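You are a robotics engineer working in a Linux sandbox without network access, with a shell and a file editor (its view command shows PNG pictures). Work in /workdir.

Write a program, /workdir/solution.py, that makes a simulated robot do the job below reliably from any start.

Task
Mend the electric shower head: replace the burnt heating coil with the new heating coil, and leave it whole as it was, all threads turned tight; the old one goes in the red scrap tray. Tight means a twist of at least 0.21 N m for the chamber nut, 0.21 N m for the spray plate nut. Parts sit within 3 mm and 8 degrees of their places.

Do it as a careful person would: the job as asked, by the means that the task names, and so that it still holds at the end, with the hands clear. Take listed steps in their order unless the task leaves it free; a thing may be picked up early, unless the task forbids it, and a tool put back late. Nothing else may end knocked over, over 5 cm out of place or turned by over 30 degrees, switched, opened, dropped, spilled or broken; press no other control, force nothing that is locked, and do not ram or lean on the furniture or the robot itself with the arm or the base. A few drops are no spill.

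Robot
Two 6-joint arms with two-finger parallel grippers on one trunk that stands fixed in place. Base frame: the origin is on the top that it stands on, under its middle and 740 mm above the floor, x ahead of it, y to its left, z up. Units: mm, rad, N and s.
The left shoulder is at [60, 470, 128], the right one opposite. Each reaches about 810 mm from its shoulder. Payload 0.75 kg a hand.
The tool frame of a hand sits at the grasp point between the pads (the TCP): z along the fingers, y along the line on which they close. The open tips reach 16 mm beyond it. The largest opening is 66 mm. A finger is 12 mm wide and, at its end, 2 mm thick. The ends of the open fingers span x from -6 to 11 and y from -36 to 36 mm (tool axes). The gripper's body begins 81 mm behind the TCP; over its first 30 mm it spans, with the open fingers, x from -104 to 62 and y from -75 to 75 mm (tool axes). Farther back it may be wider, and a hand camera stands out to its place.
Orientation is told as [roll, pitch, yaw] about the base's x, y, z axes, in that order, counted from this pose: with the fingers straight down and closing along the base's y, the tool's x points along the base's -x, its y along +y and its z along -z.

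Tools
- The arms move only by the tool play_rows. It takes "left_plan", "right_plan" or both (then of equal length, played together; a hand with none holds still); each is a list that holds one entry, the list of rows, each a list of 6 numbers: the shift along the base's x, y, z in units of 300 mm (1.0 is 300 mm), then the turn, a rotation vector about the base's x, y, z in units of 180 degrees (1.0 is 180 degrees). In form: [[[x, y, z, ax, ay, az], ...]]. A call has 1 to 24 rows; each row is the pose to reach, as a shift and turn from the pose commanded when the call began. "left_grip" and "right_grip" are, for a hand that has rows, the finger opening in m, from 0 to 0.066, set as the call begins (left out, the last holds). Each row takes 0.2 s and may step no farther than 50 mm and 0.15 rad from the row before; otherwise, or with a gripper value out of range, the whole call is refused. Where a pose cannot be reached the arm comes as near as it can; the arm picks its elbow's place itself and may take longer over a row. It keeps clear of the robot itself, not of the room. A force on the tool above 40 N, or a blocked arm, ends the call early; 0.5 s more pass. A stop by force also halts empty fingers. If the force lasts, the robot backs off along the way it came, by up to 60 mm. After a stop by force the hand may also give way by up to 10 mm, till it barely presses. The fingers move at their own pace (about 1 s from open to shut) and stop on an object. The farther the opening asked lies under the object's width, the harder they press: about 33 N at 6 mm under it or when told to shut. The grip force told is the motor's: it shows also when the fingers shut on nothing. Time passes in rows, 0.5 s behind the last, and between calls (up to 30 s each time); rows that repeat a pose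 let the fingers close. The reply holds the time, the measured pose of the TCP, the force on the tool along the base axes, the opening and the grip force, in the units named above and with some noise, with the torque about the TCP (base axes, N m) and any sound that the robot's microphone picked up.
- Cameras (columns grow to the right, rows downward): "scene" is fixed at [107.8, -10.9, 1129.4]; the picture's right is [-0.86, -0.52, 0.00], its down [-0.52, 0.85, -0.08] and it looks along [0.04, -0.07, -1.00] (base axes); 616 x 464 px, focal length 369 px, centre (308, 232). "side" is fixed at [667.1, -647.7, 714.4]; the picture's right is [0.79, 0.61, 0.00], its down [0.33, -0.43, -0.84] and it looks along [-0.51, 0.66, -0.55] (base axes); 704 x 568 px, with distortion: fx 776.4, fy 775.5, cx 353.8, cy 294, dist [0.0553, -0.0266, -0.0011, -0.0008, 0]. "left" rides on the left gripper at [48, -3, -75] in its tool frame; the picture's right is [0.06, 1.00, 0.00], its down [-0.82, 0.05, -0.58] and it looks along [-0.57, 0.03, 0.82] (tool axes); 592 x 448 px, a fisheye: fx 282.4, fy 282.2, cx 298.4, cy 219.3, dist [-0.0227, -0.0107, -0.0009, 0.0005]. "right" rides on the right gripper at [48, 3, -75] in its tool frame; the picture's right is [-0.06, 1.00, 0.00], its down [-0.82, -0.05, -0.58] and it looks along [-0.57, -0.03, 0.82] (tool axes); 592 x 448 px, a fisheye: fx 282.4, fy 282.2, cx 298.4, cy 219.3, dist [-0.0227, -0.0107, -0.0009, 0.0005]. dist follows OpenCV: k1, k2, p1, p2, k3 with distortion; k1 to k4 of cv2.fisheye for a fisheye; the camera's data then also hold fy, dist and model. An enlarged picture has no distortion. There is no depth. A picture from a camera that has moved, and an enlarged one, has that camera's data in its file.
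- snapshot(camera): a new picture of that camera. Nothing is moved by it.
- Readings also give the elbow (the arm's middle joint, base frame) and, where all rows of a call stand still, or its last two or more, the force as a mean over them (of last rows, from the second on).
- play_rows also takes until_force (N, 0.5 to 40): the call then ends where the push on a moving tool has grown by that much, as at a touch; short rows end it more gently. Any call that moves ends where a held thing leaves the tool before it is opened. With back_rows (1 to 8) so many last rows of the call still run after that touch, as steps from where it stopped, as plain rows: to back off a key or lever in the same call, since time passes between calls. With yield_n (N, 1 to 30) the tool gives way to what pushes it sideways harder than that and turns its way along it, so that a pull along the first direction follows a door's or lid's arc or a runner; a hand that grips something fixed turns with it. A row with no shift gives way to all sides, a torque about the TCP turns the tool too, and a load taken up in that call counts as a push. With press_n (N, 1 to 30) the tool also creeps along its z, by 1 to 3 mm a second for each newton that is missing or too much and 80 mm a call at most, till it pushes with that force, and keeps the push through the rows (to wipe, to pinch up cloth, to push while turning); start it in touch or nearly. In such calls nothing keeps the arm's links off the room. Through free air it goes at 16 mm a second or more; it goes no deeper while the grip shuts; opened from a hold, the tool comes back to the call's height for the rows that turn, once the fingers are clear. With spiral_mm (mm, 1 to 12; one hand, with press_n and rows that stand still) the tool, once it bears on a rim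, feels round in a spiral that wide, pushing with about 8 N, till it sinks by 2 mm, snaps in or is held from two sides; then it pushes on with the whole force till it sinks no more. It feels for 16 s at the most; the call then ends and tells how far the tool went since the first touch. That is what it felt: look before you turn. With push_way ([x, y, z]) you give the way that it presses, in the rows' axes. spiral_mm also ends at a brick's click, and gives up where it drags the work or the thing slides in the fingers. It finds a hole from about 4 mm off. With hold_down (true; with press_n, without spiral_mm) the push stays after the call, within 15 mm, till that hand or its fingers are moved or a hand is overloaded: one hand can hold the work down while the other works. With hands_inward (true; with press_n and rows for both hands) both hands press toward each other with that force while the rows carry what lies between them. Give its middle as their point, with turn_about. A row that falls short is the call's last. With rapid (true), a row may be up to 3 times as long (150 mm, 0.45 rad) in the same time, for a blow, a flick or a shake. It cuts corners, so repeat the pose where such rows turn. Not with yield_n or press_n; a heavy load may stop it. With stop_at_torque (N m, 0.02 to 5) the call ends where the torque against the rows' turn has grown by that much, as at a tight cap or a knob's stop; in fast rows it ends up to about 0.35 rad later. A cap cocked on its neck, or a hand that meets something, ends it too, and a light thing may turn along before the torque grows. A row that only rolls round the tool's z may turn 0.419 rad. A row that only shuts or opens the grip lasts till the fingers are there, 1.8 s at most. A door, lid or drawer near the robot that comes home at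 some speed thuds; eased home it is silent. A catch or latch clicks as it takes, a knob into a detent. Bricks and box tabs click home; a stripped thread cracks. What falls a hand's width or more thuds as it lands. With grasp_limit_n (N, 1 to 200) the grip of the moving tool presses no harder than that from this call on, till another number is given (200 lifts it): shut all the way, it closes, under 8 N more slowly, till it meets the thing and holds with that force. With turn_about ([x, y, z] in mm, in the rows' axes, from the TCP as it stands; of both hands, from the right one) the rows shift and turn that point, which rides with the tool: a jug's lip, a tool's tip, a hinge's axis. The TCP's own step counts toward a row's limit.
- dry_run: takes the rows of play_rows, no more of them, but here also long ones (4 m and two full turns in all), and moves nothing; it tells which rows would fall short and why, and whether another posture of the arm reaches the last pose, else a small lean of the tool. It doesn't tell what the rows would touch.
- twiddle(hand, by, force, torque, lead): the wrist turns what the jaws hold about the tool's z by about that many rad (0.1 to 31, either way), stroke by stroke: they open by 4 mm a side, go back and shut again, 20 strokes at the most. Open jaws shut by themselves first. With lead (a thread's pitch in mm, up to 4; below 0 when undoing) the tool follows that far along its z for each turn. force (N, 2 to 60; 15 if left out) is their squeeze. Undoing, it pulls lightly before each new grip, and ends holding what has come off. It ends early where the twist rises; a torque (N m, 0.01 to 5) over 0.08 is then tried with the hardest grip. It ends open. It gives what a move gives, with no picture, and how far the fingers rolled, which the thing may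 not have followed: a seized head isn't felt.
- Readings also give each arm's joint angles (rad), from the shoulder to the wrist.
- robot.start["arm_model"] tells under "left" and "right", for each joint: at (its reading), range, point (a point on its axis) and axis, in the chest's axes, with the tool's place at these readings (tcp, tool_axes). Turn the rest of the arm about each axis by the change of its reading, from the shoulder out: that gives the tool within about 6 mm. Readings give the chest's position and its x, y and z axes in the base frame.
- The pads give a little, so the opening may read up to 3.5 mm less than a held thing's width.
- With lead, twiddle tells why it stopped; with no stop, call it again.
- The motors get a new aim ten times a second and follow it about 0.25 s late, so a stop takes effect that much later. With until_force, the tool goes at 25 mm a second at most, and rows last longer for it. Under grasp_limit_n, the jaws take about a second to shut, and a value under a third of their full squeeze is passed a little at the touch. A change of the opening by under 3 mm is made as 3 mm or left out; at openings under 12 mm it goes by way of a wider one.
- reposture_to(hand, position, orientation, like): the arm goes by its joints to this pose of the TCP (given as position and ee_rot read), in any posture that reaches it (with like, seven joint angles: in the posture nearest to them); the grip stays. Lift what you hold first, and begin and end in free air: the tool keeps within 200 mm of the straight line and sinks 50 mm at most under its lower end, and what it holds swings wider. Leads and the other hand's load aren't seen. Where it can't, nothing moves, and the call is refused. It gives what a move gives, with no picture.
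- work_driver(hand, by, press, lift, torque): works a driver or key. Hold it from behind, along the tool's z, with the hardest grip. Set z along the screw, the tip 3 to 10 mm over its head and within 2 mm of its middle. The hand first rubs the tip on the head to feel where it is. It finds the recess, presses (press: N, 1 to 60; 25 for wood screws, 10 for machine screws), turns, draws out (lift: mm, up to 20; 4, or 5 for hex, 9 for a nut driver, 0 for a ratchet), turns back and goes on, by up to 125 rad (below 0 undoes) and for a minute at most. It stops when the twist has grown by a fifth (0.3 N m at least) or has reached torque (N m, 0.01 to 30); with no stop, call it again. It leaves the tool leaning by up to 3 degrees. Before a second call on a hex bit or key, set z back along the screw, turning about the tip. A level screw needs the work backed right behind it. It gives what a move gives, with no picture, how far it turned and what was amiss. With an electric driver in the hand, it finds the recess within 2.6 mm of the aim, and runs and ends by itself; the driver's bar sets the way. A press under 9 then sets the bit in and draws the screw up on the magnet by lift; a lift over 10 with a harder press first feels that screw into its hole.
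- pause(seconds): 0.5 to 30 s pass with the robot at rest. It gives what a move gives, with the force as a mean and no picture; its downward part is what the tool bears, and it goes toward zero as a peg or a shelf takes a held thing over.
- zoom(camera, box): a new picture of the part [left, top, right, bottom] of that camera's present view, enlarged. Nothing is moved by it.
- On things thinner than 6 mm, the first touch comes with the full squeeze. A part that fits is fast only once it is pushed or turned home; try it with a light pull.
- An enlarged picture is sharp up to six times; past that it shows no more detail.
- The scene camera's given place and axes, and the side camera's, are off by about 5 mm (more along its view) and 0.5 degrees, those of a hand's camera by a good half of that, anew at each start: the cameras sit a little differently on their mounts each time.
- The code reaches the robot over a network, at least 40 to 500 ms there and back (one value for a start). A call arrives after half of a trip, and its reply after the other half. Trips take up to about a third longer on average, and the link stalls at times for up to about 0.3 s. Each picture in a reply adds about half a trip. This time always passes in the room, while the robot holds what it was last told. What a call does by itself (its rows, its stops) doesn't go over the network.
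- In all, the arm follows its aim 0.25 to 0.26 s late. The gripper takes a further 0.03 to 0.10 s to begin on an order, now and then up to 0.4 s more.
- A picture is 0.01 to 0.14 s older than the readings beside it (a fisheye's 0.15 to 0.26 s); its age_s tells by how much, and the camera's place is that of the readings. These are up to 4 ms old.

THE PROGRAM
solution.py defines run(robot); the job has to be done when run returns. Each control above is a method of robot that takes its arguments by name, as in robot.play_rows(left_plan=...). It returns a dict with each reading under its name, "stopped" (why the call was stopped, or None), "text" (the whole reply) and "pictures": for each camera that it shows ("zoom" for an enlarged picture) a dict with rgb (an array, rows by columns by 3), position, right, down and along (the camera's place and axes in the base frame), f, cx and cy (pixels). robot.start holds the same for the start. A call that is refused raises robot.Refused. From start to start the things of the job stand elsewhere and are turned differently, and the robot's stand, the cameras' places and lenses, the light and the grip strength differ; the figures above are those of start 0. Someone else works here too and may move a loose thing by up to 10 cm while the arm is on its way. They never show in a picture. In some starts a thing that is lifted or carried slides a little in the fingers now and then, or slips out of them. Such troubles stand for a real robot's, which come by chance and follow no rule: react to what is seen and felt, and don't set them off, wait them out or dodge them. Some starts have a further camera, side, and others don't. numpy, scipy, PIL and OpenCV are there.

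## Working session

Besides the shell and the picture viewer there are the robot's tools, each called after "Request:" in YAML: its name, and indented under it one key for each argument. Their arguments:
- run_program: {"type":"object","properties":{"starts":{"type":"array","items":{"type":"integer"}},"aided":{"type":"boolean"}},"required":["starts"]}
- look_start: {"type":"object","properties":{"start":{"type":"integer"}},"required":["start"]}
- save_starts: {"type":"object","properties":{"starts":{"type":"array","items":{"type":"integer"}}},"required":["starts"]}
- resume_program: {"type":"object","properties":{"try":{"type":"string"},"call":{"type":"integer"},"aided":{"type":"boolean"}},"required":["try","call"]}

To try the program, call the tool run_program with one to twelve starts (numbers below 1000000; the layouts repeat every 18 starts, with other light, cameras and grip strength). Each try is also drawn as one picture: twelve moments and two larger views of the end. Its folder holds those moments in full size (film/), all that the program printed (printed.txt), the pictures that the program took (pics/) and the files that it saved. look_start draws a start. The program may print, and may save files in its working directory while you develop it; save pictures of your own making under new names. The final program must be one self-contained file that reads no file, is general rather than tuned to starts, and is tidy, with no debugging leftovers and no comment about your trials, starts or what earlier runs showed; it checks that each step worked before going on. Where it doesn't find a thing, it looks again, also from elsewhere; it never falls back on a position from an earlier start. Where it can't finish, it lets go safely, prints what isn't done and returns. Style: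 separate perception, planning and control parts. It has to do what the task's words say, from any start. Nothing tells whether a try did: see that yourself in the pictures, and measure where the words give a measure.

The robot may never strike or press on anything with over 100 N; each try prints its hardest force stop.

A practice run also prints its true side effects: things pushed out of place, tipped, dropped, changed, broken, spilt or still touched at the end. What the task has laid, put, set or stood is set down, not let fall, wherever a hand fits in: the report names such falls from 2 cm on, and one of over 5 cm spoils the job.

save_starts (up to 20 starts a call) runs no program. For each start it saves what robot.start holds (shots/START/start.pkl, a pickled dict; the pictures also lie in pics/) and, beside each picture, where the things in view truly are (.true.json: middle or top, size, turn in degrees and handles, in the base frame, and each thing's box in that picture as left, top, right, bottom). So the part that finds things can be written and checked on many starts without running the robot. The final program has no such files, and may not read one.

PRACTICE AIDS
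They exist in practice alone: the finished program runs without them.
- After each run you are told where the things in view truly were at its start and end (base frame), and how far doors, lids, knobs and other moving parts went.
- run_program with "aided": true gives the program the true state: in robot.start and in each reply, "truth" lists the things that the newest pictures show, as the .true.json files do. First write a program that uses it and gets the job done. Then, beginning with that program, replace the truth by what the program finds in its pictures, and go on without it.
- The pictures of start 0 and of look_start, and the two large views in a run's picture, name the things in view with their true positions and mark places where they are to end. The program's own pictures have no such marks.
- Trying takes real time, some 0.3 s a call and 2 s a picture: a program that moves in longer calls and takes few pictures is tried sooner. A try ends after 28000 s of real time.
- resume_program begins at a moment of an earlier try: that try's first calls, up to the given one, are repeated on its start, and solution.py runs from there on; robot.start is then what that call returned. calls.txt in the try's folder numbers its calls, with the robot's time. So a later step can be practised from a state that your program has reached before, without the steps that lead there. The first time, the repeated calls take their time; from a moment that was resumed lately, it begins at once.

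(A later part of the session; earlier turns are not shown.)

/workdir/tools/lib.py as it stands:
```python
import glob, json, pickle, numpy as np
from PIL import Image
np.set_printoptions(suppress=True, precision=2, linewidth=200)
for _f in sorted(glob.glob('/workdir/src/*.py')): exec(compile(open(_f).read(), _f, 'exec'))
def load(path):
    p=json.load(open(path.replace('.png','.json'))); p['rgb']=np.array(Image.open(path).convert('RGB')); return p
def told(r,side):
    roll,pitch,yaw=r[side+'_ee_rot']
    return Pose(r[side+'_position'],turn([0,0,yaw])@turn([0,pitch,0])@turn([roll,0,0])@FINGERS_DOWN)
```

```bash
cd /workdir && ls runs/030_start16 | head; ls runs/030_start16/pics | wc -l; ls runs | tail -5; cat tools/data.py; cat src/20_perception.py
```

```text
calls.txt
film.png
log.pkl
printed.txt
solution.py
state_0533_step98.pkl
state_0600_step11.pkl
trace.txt
views.pkl
0
028_start5
028_start7
028_start8
029_start2
030_start16
exec(open('/workdir/tools/lib.py').read())
import os
def views(run, tag=None):
    """calibrated views of a run"""
    V=pickle.load(open(f'/workdir/runs/{run}/views.pkl','rb'))
    files=[f for f in sorted(glob.glob(f'/workdir/runs/{run}/pics/*.png'),key=lambda f:int(os.path.basename(f).split('_')[0])) if not os.path.basename(f).startswith('000_') and 'scene' not in f and 'side' not in f]
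    assert len(files)==len(V),(run,len(files),len(V))
    out=[]
    for f,(n,d) in zip(files,sorted(V.items())):
        if tag and not any(d['tag'].startswith(t) for t in ([tag] if isinstance(tag,str) else tag)): continue
        v=View(load(f)); v.pose=Pose(*d['pose']); v.tool=Pose(*d['tool']); v.opening=d['opening']; v.truth=d['truth']; v.tag=d['tag']; v.n=n; v.file=f; v.side=d['side']; v.zoom=d['zoom']; v.run=run
        out.append(v)
    return out
RUNS=[os.path.basename(os.path.dirname(f)) for f in sorted(glob.glob('/workdir/runs/*/views.pkl'))]
def sheet(ims,out,cols=4,w=400,labels=None):
    rows=(len(ims)+cols-1)//cols; hs=[int(i.shape[0]*w/i.shape[1]) for i in ims]; h=min(max(hs),w)
    M=np.zeros((rows*h,cols*w,3),np.uint8)
    for j,im in enumerate(ims):
        s=min(w/im.shape[1],h/im.shape[0]); im=cv2.resize(im if im.ndim==3 else np.dstack([im]*3),None,fx=s,fy=s,interpolation=cv2.INTER_AREA)[:h,:w].copy()
        if labels: cv2.putText(im,labels[j],(4,14),0,0.45,(255,0,255),1,cv2.LINE_AA)
        M[(j//cols)*h:(j//cols)*h+im.shape[0],(j%cols)*w:(j%cols)*w+im.shape[1]]=im
    Image.fromarray(M).save(out)


# =============================================================================
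# Perception
# =============================================================================

# Hue range (degrees), least saturation, and range of brightness
COLOURS = {"red": (-20, 9, 0.45, 40, 255), "orange": (10, 62, 0.25, 70, 255), "brass": (20, 65, 0.3, 25, 255),
           "blue": (180, 240, 0.2, 30, 255), "brown": (-15, 45, 0.12, 8, 190), "black": (0, 360, 0.0, 0, 125)}
FIT_UNITS = np.array([1, 1, 1, 0.01, 0.01, 0.01])


def without_warm_cast(rgb):
    """A picture (0 to 1) whose greys are made neutral, if the light has tinged them orange."""
    greys = rgb[(rgb.min(-1) > 0.7 * rgb.max(-1)) & (rgb.max(-1) < 0.95) & (rgb.max(-1) > 0.2)]
    cast = np.median(greys[:, :1] / greys, 0) if len(greys) else np.ones(3)
    return np.minimum(rgb * np.maximum(cast, 1), 1).astype(np.float32)


def colour_mask(view, colour):
    first, last, saturation, dark, bright = COLOURS[colour]
    hsv = cv2.cvtColor(without_warm_cast(cv2.GaussianBlur(view.rgb, (3, 3), 0) / 255), cv2.COLOR_RGB2HSV)
    return (((hsv[..., 0] - first) % 360 <= last - first) & (hsv[..., 1] >= saturation)
            & (hsv[..., 2] * 255 >= dark) & (hsv[..., 2] * 255 <= bright + 0.5)).astype(np.float32)


def log_image(view, blur):
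    """The picture with equal steps for equal contrasts, blurred by so many pixels."""
    return np.log(cv2.GaussianBlur(view.rgb.astype(np.float32), (0, 0), max(blur, 0.5)) + 15)


def square(half, step):
    """A level table of points round the origin."""
    steps = np.arange(-int(half / step), int(half / step) + 1) * step
    return np.stack([*np.meshgrid(steps, steps), np.zeros((len(steps),) * 2)], -1)


def mean_over(image, patch):
    """The mean of an image over a patch that is laid on each of its cells."""
    return cv2.filter2D(image, -1, (patch / patch.sum()).astype(np.float32), borderType=cv2.BORDER_CONSTANT)


def circle_votes(view, points, step, radius):
    """For each of a table of points, how much of a circle about it runs along edges: up to 1."""
    flat = view.sample(log_image(view, 0.6 * step * view.scale_at(points.mean((0, 1)))), points)
    dy, dx = np.gradient(flat, axis=(0, 1))
    edge = ((dx + 1j * dy) ** 2).sum(-1) / ((dx ** 2 + dy ** 2).sum(-1) + 0.004)
    around = square(radius + 2 * step, step)
    ring = np.maximum(1.2 - np.abs(radii(around) - radius) / step, 0)
    kernel = ring / ring.sum() * np.exp(-2j * np.arctan2(around[..., 1], around[..., 0]))
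    return signal.fftconvolve(edge, kernel, "same").real


# --- parts with holes

def find_dark_dots(view, width):
    """Centres of dark dots, about so many pixels wide, on a light ground."""
    grey = cv2.cvtColor(view.rgb, cv2.COLOR_RGB2GRAY)
    size = int(max(7, 2 * width)) | 1
    ground = cv2.morphologyEx(grey, cv2.MORPH_CLOSE, np.ones((size, size), np.uint8))
    depth = 1 - grey / np.maximum(ground, 1.0)
    least = 0.14 if width < 5 else 0.45
    count, labels, stats, _ = cv2.connectedComponentsWithStats(((depth > least) & (ground > 45)).astype(np.uint8))
    kept = [i for i in range(1, count) if max(stats[i, 2:4]) < size and stats[i, 4] > 0.15 * width ** 2]
    if not kept:
        return np.empty((0, 2))
    weights = np.clip(depth - least + 0.1, 0, 0.5 if width < 5 else 0.2)
    return np.array(ndimage.center_of_mass(weights, ndimage.grey_dilation(labels, 3), kept))[:, ::-1]


def match_holes(view, holes, guess, reach):
    """A pattern of holes near a guessed pose: its part's pose, and the holes matched (points, pixels); or None."""
    model, rings, level = holes.points, np.array(holes.rings), -holes.under_top
    enough = max(5, len(model) // 3)
    dots = find_dark_dots(view, holes.width * view.scale_at(guess.apply([0, 0, level])))
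    dots = dots[radii(view.on_plane(view.rays(dots), guess, level)) < reach + 1.2 * rings[-1]]
    if len(dots) < enough:
        return None
    rays = view.rays(dots)

    def flat(pose):
        return view.on_plane(rays, pose, level)

    def ring_error(points, scale=1.0):
        return radii(points) / scale - rings[np.abs(radii(points)[..., None] / scale - rings).argmin(-1)]

    centres = square(reach, 1.5).reshape(-1, 3)
    crowd = cKDTree(flat(guess)).query_ball_point(centres, 1.15 * rings[-1], return_length=True)
    centres = centres[crowd >= min(crowd.max(), 1.5 * enough)]
    offsets = flat(guess)[None] - centres[:, None]
    score, scale = max((((1 / (1 + ring_error(offsets, scale) ** 2)).sum(1), scale)
                        for scale in np.arange(0.88, 1.13, 0.03)), key=lambda vote: vote[0].max())
    centre = guess.apply(centres[score.argmax()] + level * UP)
    pose = Pose(view.pose.p + (centre - view.pose.p) / scale - level * guess.axis, guess.R)
    for softness in (1.0, 0.3):
        pose = pose.varied(least_squares(lambda x: np.r_[ring_error(flat(pose.varied(x))), 3 * x[3:]], np.zeros(6),
                                         loss="cauchy", f_scale=softness, x_scale=FIT_UNITS, max_nfev=25).x)
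    tree, points = cKDTree(model), flat(pose)
    spin = min(np.radians(np.arange(-45, 45, 0.5)),
               key=lambda angle: np.minimum(tree.query(points @ turn(UP * angle))[0], 3).sum())
    pose = Pose(pose.p, pose.R @ turn(UP * spin))
    for tolerance in (1.2 + 0.15 * holes.width, 0.7):
        miss, index = tree.query(flat(pose))
        good = miss < tolerance
        if good.sum() < enough:
            return None
        points, pixels = model[index[good]], dots[good]
        pose = pose.varied(least_squares(lambda x: (view.project(pose.varied(x).apply(points)) - pixels).ravel(),
                                         np.zeros(6), loss="soft_l1", f_scale=0.3, x_scale=FIT_UNITS, max_nfev=25).x)
    return pose, points, pixels


# --- parts with round edges

def edge_points(view, image, pose, radius, z, window):
    """The rays to the strongest edges within a window on each side of a circle."""
    outward = circle(1, 0, int(np.clip(5 * radius, 24, 120)))
    offsets = np.linspace(-window, window, 25)
    points = pose.apply(outward[:, None] * (radius + offsets)[:, None] + UP * z)
    slope = np.linalg.norm(np.gradient(view.sample(image, points), offsets, axis=1), axis=2)
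    peaks = (slope[:, 1:-1] >= slope[:, 2:]) & (slope[:, 1:-1] > slope[:, :-2])
    strength = peaks * slope[:, 1:-1]
    best = (strength * np.exp(-(offsets[1:-1] / window) ** 2)).argmax(1)
    rows = np.arange(len(best))
    found = (strength[rows, best] > 0.1) & view.shows(view.project(points[:, 12]), 4)
    return view.rays(view.project(points[rows, best + 1][found])), len(best)


def fit_edges(view, edges, guess, spread):
    """Lay circles on a picture's edges; gives the pose and the share of the first circle that was found."""
    image, change = log_image(view, 0.2 * view.scale_at(guess.p)), np.zeros(5)
    for window in (2.0, 1.2, 0.7):
        found = [edge_points(view, image, guess.varied(change), radius, z, window) for radius, z in edges]

        def misses(x):
            return [radii(view.on_plane(rays, guess.varied(x), z)) - radius
                    for (rays, _), (radius, z) in zip(found, edges)]

        def cost(x):
            miss = np.concatenate(misses(x)) / (0.25 * window)
            return np.r_[np.sign(miss) * np.sqrt(np.log1p(miss ** 2)), x / spread]

        change = least_squares(cost, change, x_scale=FIT_UNITS[:5], max_nfev=15).x
    return guess.varied(change), float((np.abs(misses(change)[0]) < 0.3 + 0.004 * edges[0][0]).sum() / found[0][1])


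def match_edges(view, part, guess, reach, rise, tilt):
    """A part's round top near a guessed pose, or None."""
    radius = part.edges[0][0]
    step = max(0.035 * radius, 0.7 / view.scale_at(guess.p))
    grid, face = square(reach + radius + 4 * step, step), radii(square(radius, step))
    paint = colour_mask(view, part.colour) if part.colour else np.ones(view.size[::-1], np.float32)
    candidates = []
    for lift in np.linspace(-rise, rise, 2 * int(rise / 4) + 1) * (rise >= 4):
        points = guess.apply(grid + UP * lift)
        votes = circle_votes(view, points, step, radius) * (radii(grid) <= reach)
        votes *= mean_over(view.sample(paint, points), (face > 0.5 * radius) & (face < 0.9 * radius))
        candidates.append((votes.max(), Pose(points.reshape(-1, 3)[votes.argmax()], guess.R)))
    votes, pose = max(candidates, key=lambda candidate: candidate[0])
    least_votes, least_share = (0.15, 0.45) if part is BODY else (0.23, 0.66)
    if votes < least_votes:
        return None
    pose, share = fit_edges(view, part.edges, pose, np.array([3, 3, 3, tilt, tilt]))
    return pose if share > least_share else None


def find_part(view, part, guess, reach, rise=0.0, tilt=0.005):
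    """A part's pose, sought so far beside and above or below a guess, and about so much tilted from it; or None."""
    if not view.shows(view.project(guess.p), -reach * view.scale_at(guess.p)):
        return None
    if part.holes is None:
        pose = match_edges(view, part, guess, reach, rise, tilt)
    else:
        pose = (match_holes(view, part.holes, guess, reach) or [None])[0]
    if pose is None or abs(np.dot(pose.p - guess.p, guess.axis)) > rise + 8:
        return None
    return pose if angle_between(pose.axis, guess.axis) < 0.3 else None


def find_tip(view, guess):
    """The tip of the upright stud within a few mm of a guess at its height, or None."""
    step, grid, level = 0.1, square(11, 0.1), Pose(guess)
    near = square(5, step)
    outline = view.on_plane(view.rays(view.project(STUD_END + guess)), level)[:, :2]
    inside = np.zeros(near.shape[:2], np.uint8)
    cv2.fillConvexPoly(inside, cv2.convexHull(np.round(outline / step + len(near) // 2).astype(np.int32)), 1)
    outside = ndimage.distance_transform_edt(inside == 0) * step
    brass = view.sample(colour_mask(view, "brass"), grid + guess)
    score = (mean_over(brass, inside * (radii(near) < 4))
             - mean_over(brass, (outside > 0) & (outside < 1.2) & (radii(near) < 4))) * (radii(grid) < 5)
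    return guess + grid.reshape(-1, 3)[score.argmax()] if score.max() > 0.7 else None


# --- wide views

def peaks(score, points, apart, least):
    """The points at a score's local maxima, best first."""
    rows, columns = np.nonzero((score == ndimage.maximum_filter(score, apart)) & (score > least))
    order = np.argsort(-score[rows, columns])
    return list(points[rows[order], columns[order]])


def find_heads(view, middle, half):
    """Places where a white disc bears a black nut, likeliest first."""
    step = 3.0
    grid, around = square(half, step) + middle, radii(square(50, step))
    light = log_image(view, 0.5).min(-1)
    face = view.sample(light, grid + UP * (PLATE.top - PLATE.holes.under_top))
    nut = view.sample(light, grid + UP * PLATE_NUT.top)
    band = (around > 30) & (around < 47)
    white = mean_over(face, band)
    mottle = np.sqrt(np.maximum(mean_over(face ** 2, band) - white ** 2, 0))
    contrast = np.minimum(white - mean_over(nut, (around > 3) & (around < 12)), 1.0) - 2 * mottle
    rim = circle_votes(view, grid + UP * (PLATE.top - PLATE.holes.under_top), step, 53)
    return [at_height(p, 0) for p in peaks(np.minimum(contrast, 2 * rim), grid, 15, 0.2)[:3]]


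def find_pipe(views, stud):
    """The bearing of the pipe from the stud, or None."""
    bearings = np.radians(np.arange(360.0))
    along = np.stack([np.cos(bearings), np.sin(bearings), 0 * bearings], -1)[:, None]
    across, lengths = np.cross(UP, along), np.linspace(72, PIPE_END - 4, 12)[:, None]
    score = 0
    for view in views:
        light = log_image(view, 0.5).min(-1)

        def strip(offset):
            return view.sample(light, at_height(stud, PIPE_HEIGHT) + lengths * along + offset * across)

        middle = np.min([strip(offset) for offset in (-7, 0, 7)], 0)
        flanks = [strip(side * (PIPE_RADIUS + 5)) for side in (-1, 1)]
        score = score + np.clip(middle - np.max(flanks, 0), 0, 0.4).mean(1) * (np.min(flanks, (0, 2)) > 3.5)
    score = ndimage.gaussian_filter1d(score, 2.0, mode="wrap") / len(views)
    return wrap(bearings[score.argmax()]) if score.max() > 0.08 else None


def find_patches(view, colour, z, middle, half, step=2.0):
    """Patches of a colour as they would lie at height z: their smallest rectangles, and the area in that colour."""
    grid = square(half, step) + at_height(middle, z)
    mask = (view.sample(colour_mask(view, colour), grid) > 0.5).astype(np.uint8)
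    count, labels = cv2.connectedComponents(cv2.morphologyEx(mask, cv2.MORPH_CLOSE, np.ones((5, 5), np.uint8)))
    patches = []
    for label in range(1, count):
        points = grid[(labels == label) & (mask > 0)][:, :2].astype(np.float32)
        if len(points) * step ** 2 > 200:
            centre, sides, angle = cv2.minAreaRect(points)
            patches.append((at_height(centre, z), np.array(sides), np.radians(angle), len(points) * step ** 2))
    return patches


def find_tray(view, middle, half):
    """The tray's middle, with x along its longer side; or None."""
    for centre, sides, angle, area in find_patches(view, "red", TRAY_HEIGHT, middle, half):
        if 85 < sides.min() < 125 and 110 < sides.max() < 160 and area > 0.6 * sides.prod():
            return Pose(at_height(centre, 0), turn(UP * (angle + np.pi / 2 * sides.argmax())))
    return None


def find_places(view, part, middle, half):
    """Middles of the patches that have a part's colour and size, nearest first."""
    places = [centre for centre, sides, _, area in find_patches(view, part.colour, part.height / 2, middle, half)
              if 1.3 * part.radius < sides.min() and sides.max() < 2.4 * part.radius + part.height
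              and area > 0.3 * sides.prod()]
    return sorted(places, key=lambda place: radii(place - middle))


def coil_pixels(view, middle):
    """The orange pixels round a place, without those of the floor, which may show beside the table; or None if
    they are as dull as the burnt coil."""
    scale, centre = view.scale_at(middle), view.project(middle)
    size = int(3 * scale) | 1
    mask = cv2.morphologyEx(colour_mask(view, "orange").astype(np.uint8), cv2.MORPH_OPEN, np.ones((3, 3)))
    far = cv2.circle(mask.copy(), centre.astype(int).tolist(), int(44 * scale), 0, -1)
    for outline in cv2.findContours(cv2.dilate(far, np.ones((size, size))), cv2.RETR_EXTERNAL,
                                    cv2.CHAIN_APPROX_SIMPLE)[0]:
        if not view.shows(outline[:, 0]).all():
            cv2.fillConvexPoly(mask, cv2.convexHull(outline), 0)
    count, labels, stats, centres = cv2.connectedComponentsWithStats(cv2.dilate(mask, np.ones((size, size))))
    near = np.linalg.norm(centres - centre, axis=1) < 32 * scale
    blob = (near & (stats[:, 4] > 8 * size ** 2))[labels] & (mask > 0)
    return np.argwhere(blob)[:, ::-1] if blob.any() and np.percentile(np.ptp(view.rgb[blob], axis=1), 75) > 85 else None


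def fit_coil(views, middle):
    """The new coil's pose, standing or not, from its outline in views from two sides; or None."""
    directions = circle(1, 0, 24)[:, :2].T
    blobs = [coil_pixels(view, middle) for view in views]
    if any(blob is None for blob in blobs):
        return None
    outlines = [(pixels @ directions).max(0) for pixels in blobs]

    def misfit(x, start):
        points = start.varied(x).apply(COIL_FLANGES + UP * NEW_COIL.height / 2)
        return np.concatenate([((view.project(points) @ directions).max(0) - outline) / view.scale_at(middle)
                               for view, outline in zip(views, outlines)])

    def best_from(starts):
        fits = [(least_squares(misfit, np.zeros(6), args=(start,), loss="soft_l1", f_scale=0.5, x_scale=FIT_UNITS,
                               max_nfev=30), start) for start in starts]
        fit, start = min(fits, key=lambda pair: pair[0].cost)
        return start.varied(fit.x), np.abs(fit.fun).mean()

    pose, _ = best_from(Pose(middle, turn_onto(UP, axis)) for axis in (UP, *circle(1, 0, 4), -UP + [0.1, 0, 0]))
    pose, miss = best_from((pose, Pose(pose.p, pose.R @ turn([np.pi, 0, 0]))))
    return Pose(pose.p + pose.axis * NEW_COIL.height / 2, turn_onto(UP, pose.axis)) if miss < 0.65 else None


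def bare_table(view, points, step):
    """Which of a table of points are seen to lie on the wide, plain grey table top."""
    image = log_image(view, 0.8)
    flat = view.sample(image, points)
    grey = flat.mean(-1)
    lines = np.abs(cv2.Laplacian(image.mean(-1), -1, ksize=3))
    plain = ((np.hypot(*np.gradient(grey, step)) < 0.02) & (view.sample(cv2.dilate(lines, None), points) < 0.15)
             & (np.ptp(flat, axis=-1) < 0.3) & (grey > 4.0) & view.shows(view.project(points)))
    labels, count = ndimage.label(ndimage.binary_opening(plain, iterations=2))
    areas = np.bincount(labels.ravel()) * step ** 2
    areas[0] = 0
    shades = np.array(ndimage.median(grey, labels, np.arange(count + 1)))
    return ((areas > 20000) & (np.abs(shades - shades[areas.argmax()]) < 0.2))[labels]ls: cannot access 'runs/030_start16/pics': No such file or directory
```

```bash
cd /workdir && cat src/10_geometry.py src/15_parts.py src/30_calibration.py
```

```text
from contextlib import suppress
from dataclasses import dataclass
from functools import partial
from itertools import chain, product

import cv2
import numpy as np
from scipy import ndimage, signal
from scipy.optimize import least_squares
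from scipy.spatial import cKDTree

# =============================================================================
# Geometry (mm, rad; base frame unless told otherwise)
# =============================================================================

UP = np.array([0.0, 0.0, 1.0])
FINGERS_DOWN = np.diag([-1.0, 1.0, -1.0])


class Trouble(Exception):
    """A step has failed in a way that its caller has to deal with."""


def require(condition, complaint):
    if not condition:
        raise Trouble(complaint)


def norm(v):
    return float(np.linalg.norm(v))


def radii(points):
    return np.hypot(points[..., 0], points[..., 1])


def unit(v):
    return np.asarray(v, float) / max(norm(v), 1e-12)


def wrap(angle, period=2 * np.pi):
    return (angle + period / 2) % period - period / 2


def at_height(xy, z):
    return np.array([xy[0], xy[1], z], float)


def heading(angle):
    return np.array([np.cos(angle), np.sin(angle), 0.0])


def bearing(v):
    return float(np.arctan2(v[1], v[0]))


def turn(vector):
    """Rotation matrix of a rotation vector."""
    return cv2.Rodrigues(np.array(vector, float))[0]


def turn_vector(matrix):
    """Rotation vector of a rotation matrix."""
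    skew = np.array([matrix[2, 1] - matrix[1, 2], matrix[0, 2] - matrix[2, 0], matrix[1, 0] - matrix[0, 1]]) / 2
    angle = np.arctan2(norm(skew), (np.trace(matrix) - 1) / 2)
    return unit(skew) * angle if angle < 3 else cv2.Rodrigues(matrix)[0].ravel()


def turn_onto(a, b):
    """The least rotation that takes direction a to direction b."""
    return turn(unit(np.cross(a, b)) * angle_between(a, b))


def angle_between(a, b):
    return float(np.arctan2(norm(np.cross(a, b)), np.dot(a, b)))


def orthonormal(matrix):
    u, _, v = np.linalg.svd(np.array(matrix, float))
    return u @ v


class Pose:
    """A rigid placement: origin p and axes R (as columns)."""

    def __init__(self, p, R=np.eye(3)):
        self.p, self.R = np.array(p, float), np.array(R, float)

    def __mul__(self, other):
        return Pose(self.R @ other.p + self.p, self.R @ other.R)

    def inverse(self):
        return Pose(-self.R.T @ self.p, self.R.T)

    def apply(self, points):
        return np.asarray(points) @ self.R.T + self.p

    def shifted(self, shift):
        return Pose(self.p + shift, self.R)

    def varied(self, change):
        """Shifted by the first three numbers, and turned in place by the rotation vector that follows."""
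        return Pose(self.p + change[:3], turn([*change[3:], 0][:3]) @ self.R)

    def towards(self, other, share):
        swing = turn_vector(other.R @ self.R.T)
        return Pose(self.p + share * (other.p - self.p), turn(share * swing) @ self.R)

    @property
    def axis(self):
        return self.R[:, 2]

    @property
    def tilt(self):
        return angle_between(self.axis, UP)

    @property
    def yaw(self):
        return bearing(self.R[:, 0])


def upright(point, z, yaw=0.0):
    return Pose(at_height(point, z), turn(UP * yaw))


def circle(radius, z=0.0, count=48):
    return np.array([at_height(radius * heading(2 * np.pi * k / count), z) for k in range(count)])


def tool_axes(yaw, pitch=0.0, roll=0.0):
    """Tool axes: turned by yaw from fingers-down, fingers raised forward by pitch, rolled about them."""
    return turn(UP * yaw) @ turn([0, -pitch, 0]) @ FINGERS_DOWN @ turn(UP * roll)


class Kinematics:
    """The joint chain of one arm. In both arms, the first and last joint count anticlockwise from above."""

    JOINTS = [0, 1, 3, 4, 5, 6]

    def __init__(self, model, chest):
        self.home = Pose(np.array(model["tcp"]) + chest, orthonormal(model["tool_axes"]).T)
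        self.points = np.array(model["point"])[self.JOINTS] + chest
        axes = np.array([unit(a) for a in np.array(model["axis"])[self.JOINTS]])
        forearm = self.points[4] - self.points[3]
        self.signs = np.sign([axes[0] @ UP, 1, 1, axes[3] @ forearm, 1, -axes[5] @ self.home.axis])
        self.axes = axes * self.signs[:, None]
        self.zero = self.angles(model["at"])
        self.limits = np.sort(np.array(model["range"])[self.JOINTS] * self.signs[:, None])

    def angles(self, told):
        """The six joint angles among the seven that the robot tells."""
        return np.array(told)[self.JOINTS] * self.signs

    def chain(self, q):
        """The tool's pose, and each joint's point and axis."""
        R, t = np.eye(3), np.zeros(3)
        points, axes = np.empty((6, 3)), np.empty((6, 3))
        for i in range(6):
            points[i], axes[i] = R @ self.points[i] + t, R @ self.axes[i]
            R = R @ turn(self.axes[i] * (q[i] - self.zero[i]))
            t = points[i] - R @ self.points[i]
        return Pose(t, R) * self.home, points, axes

    def forward(self, q):
        return self.chain(q)[0]

    def jacobian(self, q):
        pose, points, axes = self.chain(q)
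        return pose, np.vstack([np.cross(axes, pose.p - points).T, axes.T])

    def inverse(self, goal, seed):
        """Joint angles near the seed that give the pose, or None."""
        q = np.array(seed, float)
        weights = np.array([1, 1, 1, 300, 300, 300.0])
        for _ in range(60):
            pose, jacobian = self.jacobian(q)
            error = np.r_[goal.p - pose.p, turn_vector(goal.R @ pose.R.T)] * weights
            if np.abs(error).max() < 1e-3:
                return q
            jacobian = jacobian * weights[:, None]
            step = np.linalg.solve(jacobian.T @ jacobian + np.eye(6), jacobian.T @ error)
            q += step / max(1.0, np.abs(step).max() / 0.4)
            q[2] = max(q[2], 0.2)
        return None

    def allows(self, q, margin=0.06):
        """Whether the joints are within their ranges and the elbow is clearly bent."""
        return (q is not None and q[2] > 0.25 + margin
                and bool(np.all((q > self.limits[:, 0] + margin) & (q < self.limits[:, 1] - margin))))


class View:
    """A picture with its lens and the camera's pose (x right, y down, z along the view)."""

    def __init__(self, picture):
        self.rgb = np.ascontiguousarray(picture["rgb"], np.uint8)
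        self.pose = Pose(picture["position"], orthonormal([picture["right"], picture["down"], picture["along"]]).T)
        self.focal = np.array([picture["f"], picture.get("fy", picture["f"])], float)
        self.centre = np.array([picture["cx"], picture["cy"]], float) - 0.5
        self.model = picture.get("model")
        self.dist = np.array(picture.get("dist", []), float)
        self.size = np.array(self.rgb.shape[1::-1])

    def _fisheye_gain(self, theta):
        return 1 + sum(k * theta ** (2 * i + 2) for i, k in enumerate(self.dist))

    def project_local(self, points):
        points = np.asarray(points, float)
        if self.model == "fisheye":
            radius = np.hypot(points[..., :1], points[..., 1:2]) + 1e-12
            theta = np.arctan2(radius, points[..., 2:])
            flat = points[..., :2] * theta * self._fisheye_gain(np.minimum(theta, 1.4)) / radius
        else:
            flat = points[..., :2] / np.maximum(points[..., 2:], 1e-3)
            if self.dist.size:
                square = np.minimum((flat ** 2).sum(-1, keepdims=True), 1.0)
                flat = flat * (1 + self.dist[0] * square + self.dist[1] * square ** 2)
        return flat * self.focal + self.centre

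    def project(self, points):
        return self.project_local((np.asarray(points, float) - self.pose.p) @ self.pose.R)

    def rays(self, pixels):
        flat = (np.asarray(pixels, float) - self.centre) / self.focal
        radius = np.linalg.norm(flat, axis=-1, keepdims=True) + 1e-12
        if self.model == "fisheye":
            theta = radius
            for _ in range(6):
                theta = radius / self._fisheye_gain(theta)
        else:
            gain = 1 + self.dist[0] * radius ** 2 + self.dist[1] * radius ** 4 if self.dist.size else 1
            theta = np.arctan(radius / gain)
        return np.concatenate([flat * np.sin(theta) / radius, np.cos(theta)], -1) @ self.pose.R.T

    def on_plane(self, rays, plane, z=0.0):
        """Where rays meet the level z of a pose, in that pose's axes."""
        origin, rays = plane.inverse().apply(self.pose.p), rays @ plane.R
        return origin + rays * (z - origin[2]) / np.minimum(rays[..., 2:], -1e-3)

    def levelled(self, point, z):
        """The point at height z that is seen in line with this one."""
        return self.on_plane(point - self.pose.p, Pose(np.zeros(3)), z)

    def sample(self, image, points):
        """An image of this view at a table of points; zero outside the picture."""
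        pixels = self.project(points).astype(np.float32)
        return cv2.remap(image, pixels[..., 0], pixels[..., 1], cv2.INTER_LINEAR)

    def shows(self, pixels, margin=2):
        return np.all((pixels >= margin) & (pixels <= self.size - 1 - margin), axis=-1)

    def scale_at(self, point):
        """Pixels per mm at a point."""
        ray = np.asarray(point) - self.pose.p
        across = unit(np.cross(ray, self.pose.R[:, 1]))
        return norm(self.project(point + across) - self.project(point))

    def box_round(self, centre, radius):
        """The part of the picture that holds a ball, as zoom takes it."""
        pixel, half = self.project(centre), radius * self.scale_at(centre)
        low = np.clip(pixel - half, 0, self.size - 20)
        high = np.clip(pixel + half, low + 19, self.size - 1)
        return [float(v) for v in (*low, *high)]


# =============================================================================
# The shower head. A part's pose is that of the middle of its top face, with z up.
# =============================================================================

@dataclass(frozen=True)
class Holes:
    """Rings of holes in a face that lies some way under a part's top."""
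    rings: tuple
    counts: tuple
    width: float
    under_top: float

    @property
    def points(self):
        return np.vstack([circle(radius, -self.under_top, count) for radius, count in zip(self.rings, self.counts)])


@dataclass(frozen=True)
class Part:
    name: str
    radius: float  # at its widest
    height: float
    top: float  # height of its top in the whole head
    width: float = 0.0  # between the fingers
    hold: float = 0.0  # the TCP's height over its top
    squeeze: float = 20.0
    mouth: float = 0.0  # how far under its top the stud enters
    edges: tuple = ()  # radius and height of each circle that is seen from above
    colour: str = ""
    holes: Holes = None
    thread: float = 0.0  # how far a nut travels on its thread, at 1 mm a turn


BODY = Part("body", 60, 52, 52, edges=((60.1, 0),))
OLD_COIL = Part("burnt coil", 19, 40, 65, 32, 7, 20, 40, ((16.9, -0.8),), "brown")
NEW_COIL = Part("new coil", 19, 40, 65, 32, 7, 20, 40, ((16.9, -0.8), (5.5, -1)), "orange")
CHAMBER = Part("chamber", 25, 50, 72, 48, 2, 20, 7, ((24.4, -1.4), (5.5, -1)), "blue")
CHAMBER_NUT = Part("chamber nut", 16, 11.5, 83.5, 30, 7, 25, 11.5, ((15.65, -0.8), (5.3, -0.7)), "brass", thread=5.3)
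BOWL = Part("spreader bowl", 55, 55, 101, 27, 6.5, 25, 15, holes=Holes((34.0,), (12,), 9, 13))
PLATE = Part("spray plate", 55, 26, 116, 38, 7.5, 25, 15, holes=Holes((27.05, 35.33, 43.65), (20, 28, 36), 2.2, 11))
PLATE_NUT = Part("spray plate nut", 15, 14, 130, 28, 5, 25, 14, ((14.65, -0.8), (3.4, -0.7)), "black", thread=6)
COVERS = (PLATE_NUT, PLATE, BOWL, CHAMBER_NUT, CHAMBER)  # in the order that they come off

COIL_FLANGES = np.vstack([circle(radius, z, 32) for radius, z in ((16.7, -0.3), (16.7, -4), (19, -36), (19, -39.7))])
STUD_TIP, STUD_STEP, STUD_WIDTH = 128.0, 83.0, 6.0
STUD_END = np.vstack([circle(2.1, -0.5, 24), circle(3, -2.2, 24), circle(3, -8, 24)])
PIPE_HEIGHT, PIPE_RADIUS, PIPE_END = 30.0, 13.0, 106.0
TRAY_HEIGHT, TRAY_FLOOR = 25.0, 4.0


class Calibration:
    """How an arm truly stands: joint offsets, shift of its foot, and its camera's seat on the hand."""

    SPREAD = np.r_[0.03, 0.008, 0.008, 0.05, 0.05, 0.04, [2.5] * 3, [0.006] * 3, [3.0] * 3]

    def __init__(self, kinematics, mount):
        self.kinematics, self.told_mount = kinematics, mount
        self.errors = np.zeros(15)

    @property
    def mount(self):
        return Pose(self.told_mount.p + self.errors[12:], turn(self.errors[9:12]) @ self.told_mount.R)

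    def tool(self, q):
        """The tool's true pose at these readings."""
        return self.kinematics.forward(q + self.errors[:6]).shifted(self.errors[6:9])

    def joints(self, tool, seed):
        """The readings at which the tool truly has this pose, or None."""
        q = self.kinematics.inverse(tool.shifted(-self.errors[6:9]), seed + self.errors[:6])
        return None if q is None else q - self.errors[:6]

    def fit(self, sightings, plate, doubt):
        """Fit the errors to sightings (readings, view, holes, pixels) of the level spray plate, whose place is known
        to within some doubt. Gives the plate's pose and the worst view's misfit in mm."""

        def plate_at(x):
            return upright(plate.p[:2] + x[15:17], PLATE.top, plate.yaw + x[17])

        def misfits(x):
            self.errors = x[:15]
            for q, view, points, pixels in sightings:
                local = ((self.tool(q) * self.mount).inverse() * plate_at(x)).apply(points)
                yield (view.project_local(local) - pixels).ravel() * norm(local.mean(0)) / view.focal[0]

        spread = np.r_[self.SPREAD, doubt, doubt, 0.3]
        best = least_squares(lambda x: np.concatenate([0.5 * x / spread, *misfits(x)]),
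                             np.r_[self.errors, 0, 0, 0], x_scale=spread, max_nfev=20).x
        return plate_at(best), max(float(np.sqrt(np.mean(miss ** 2))) for miss in misfits(best))
```

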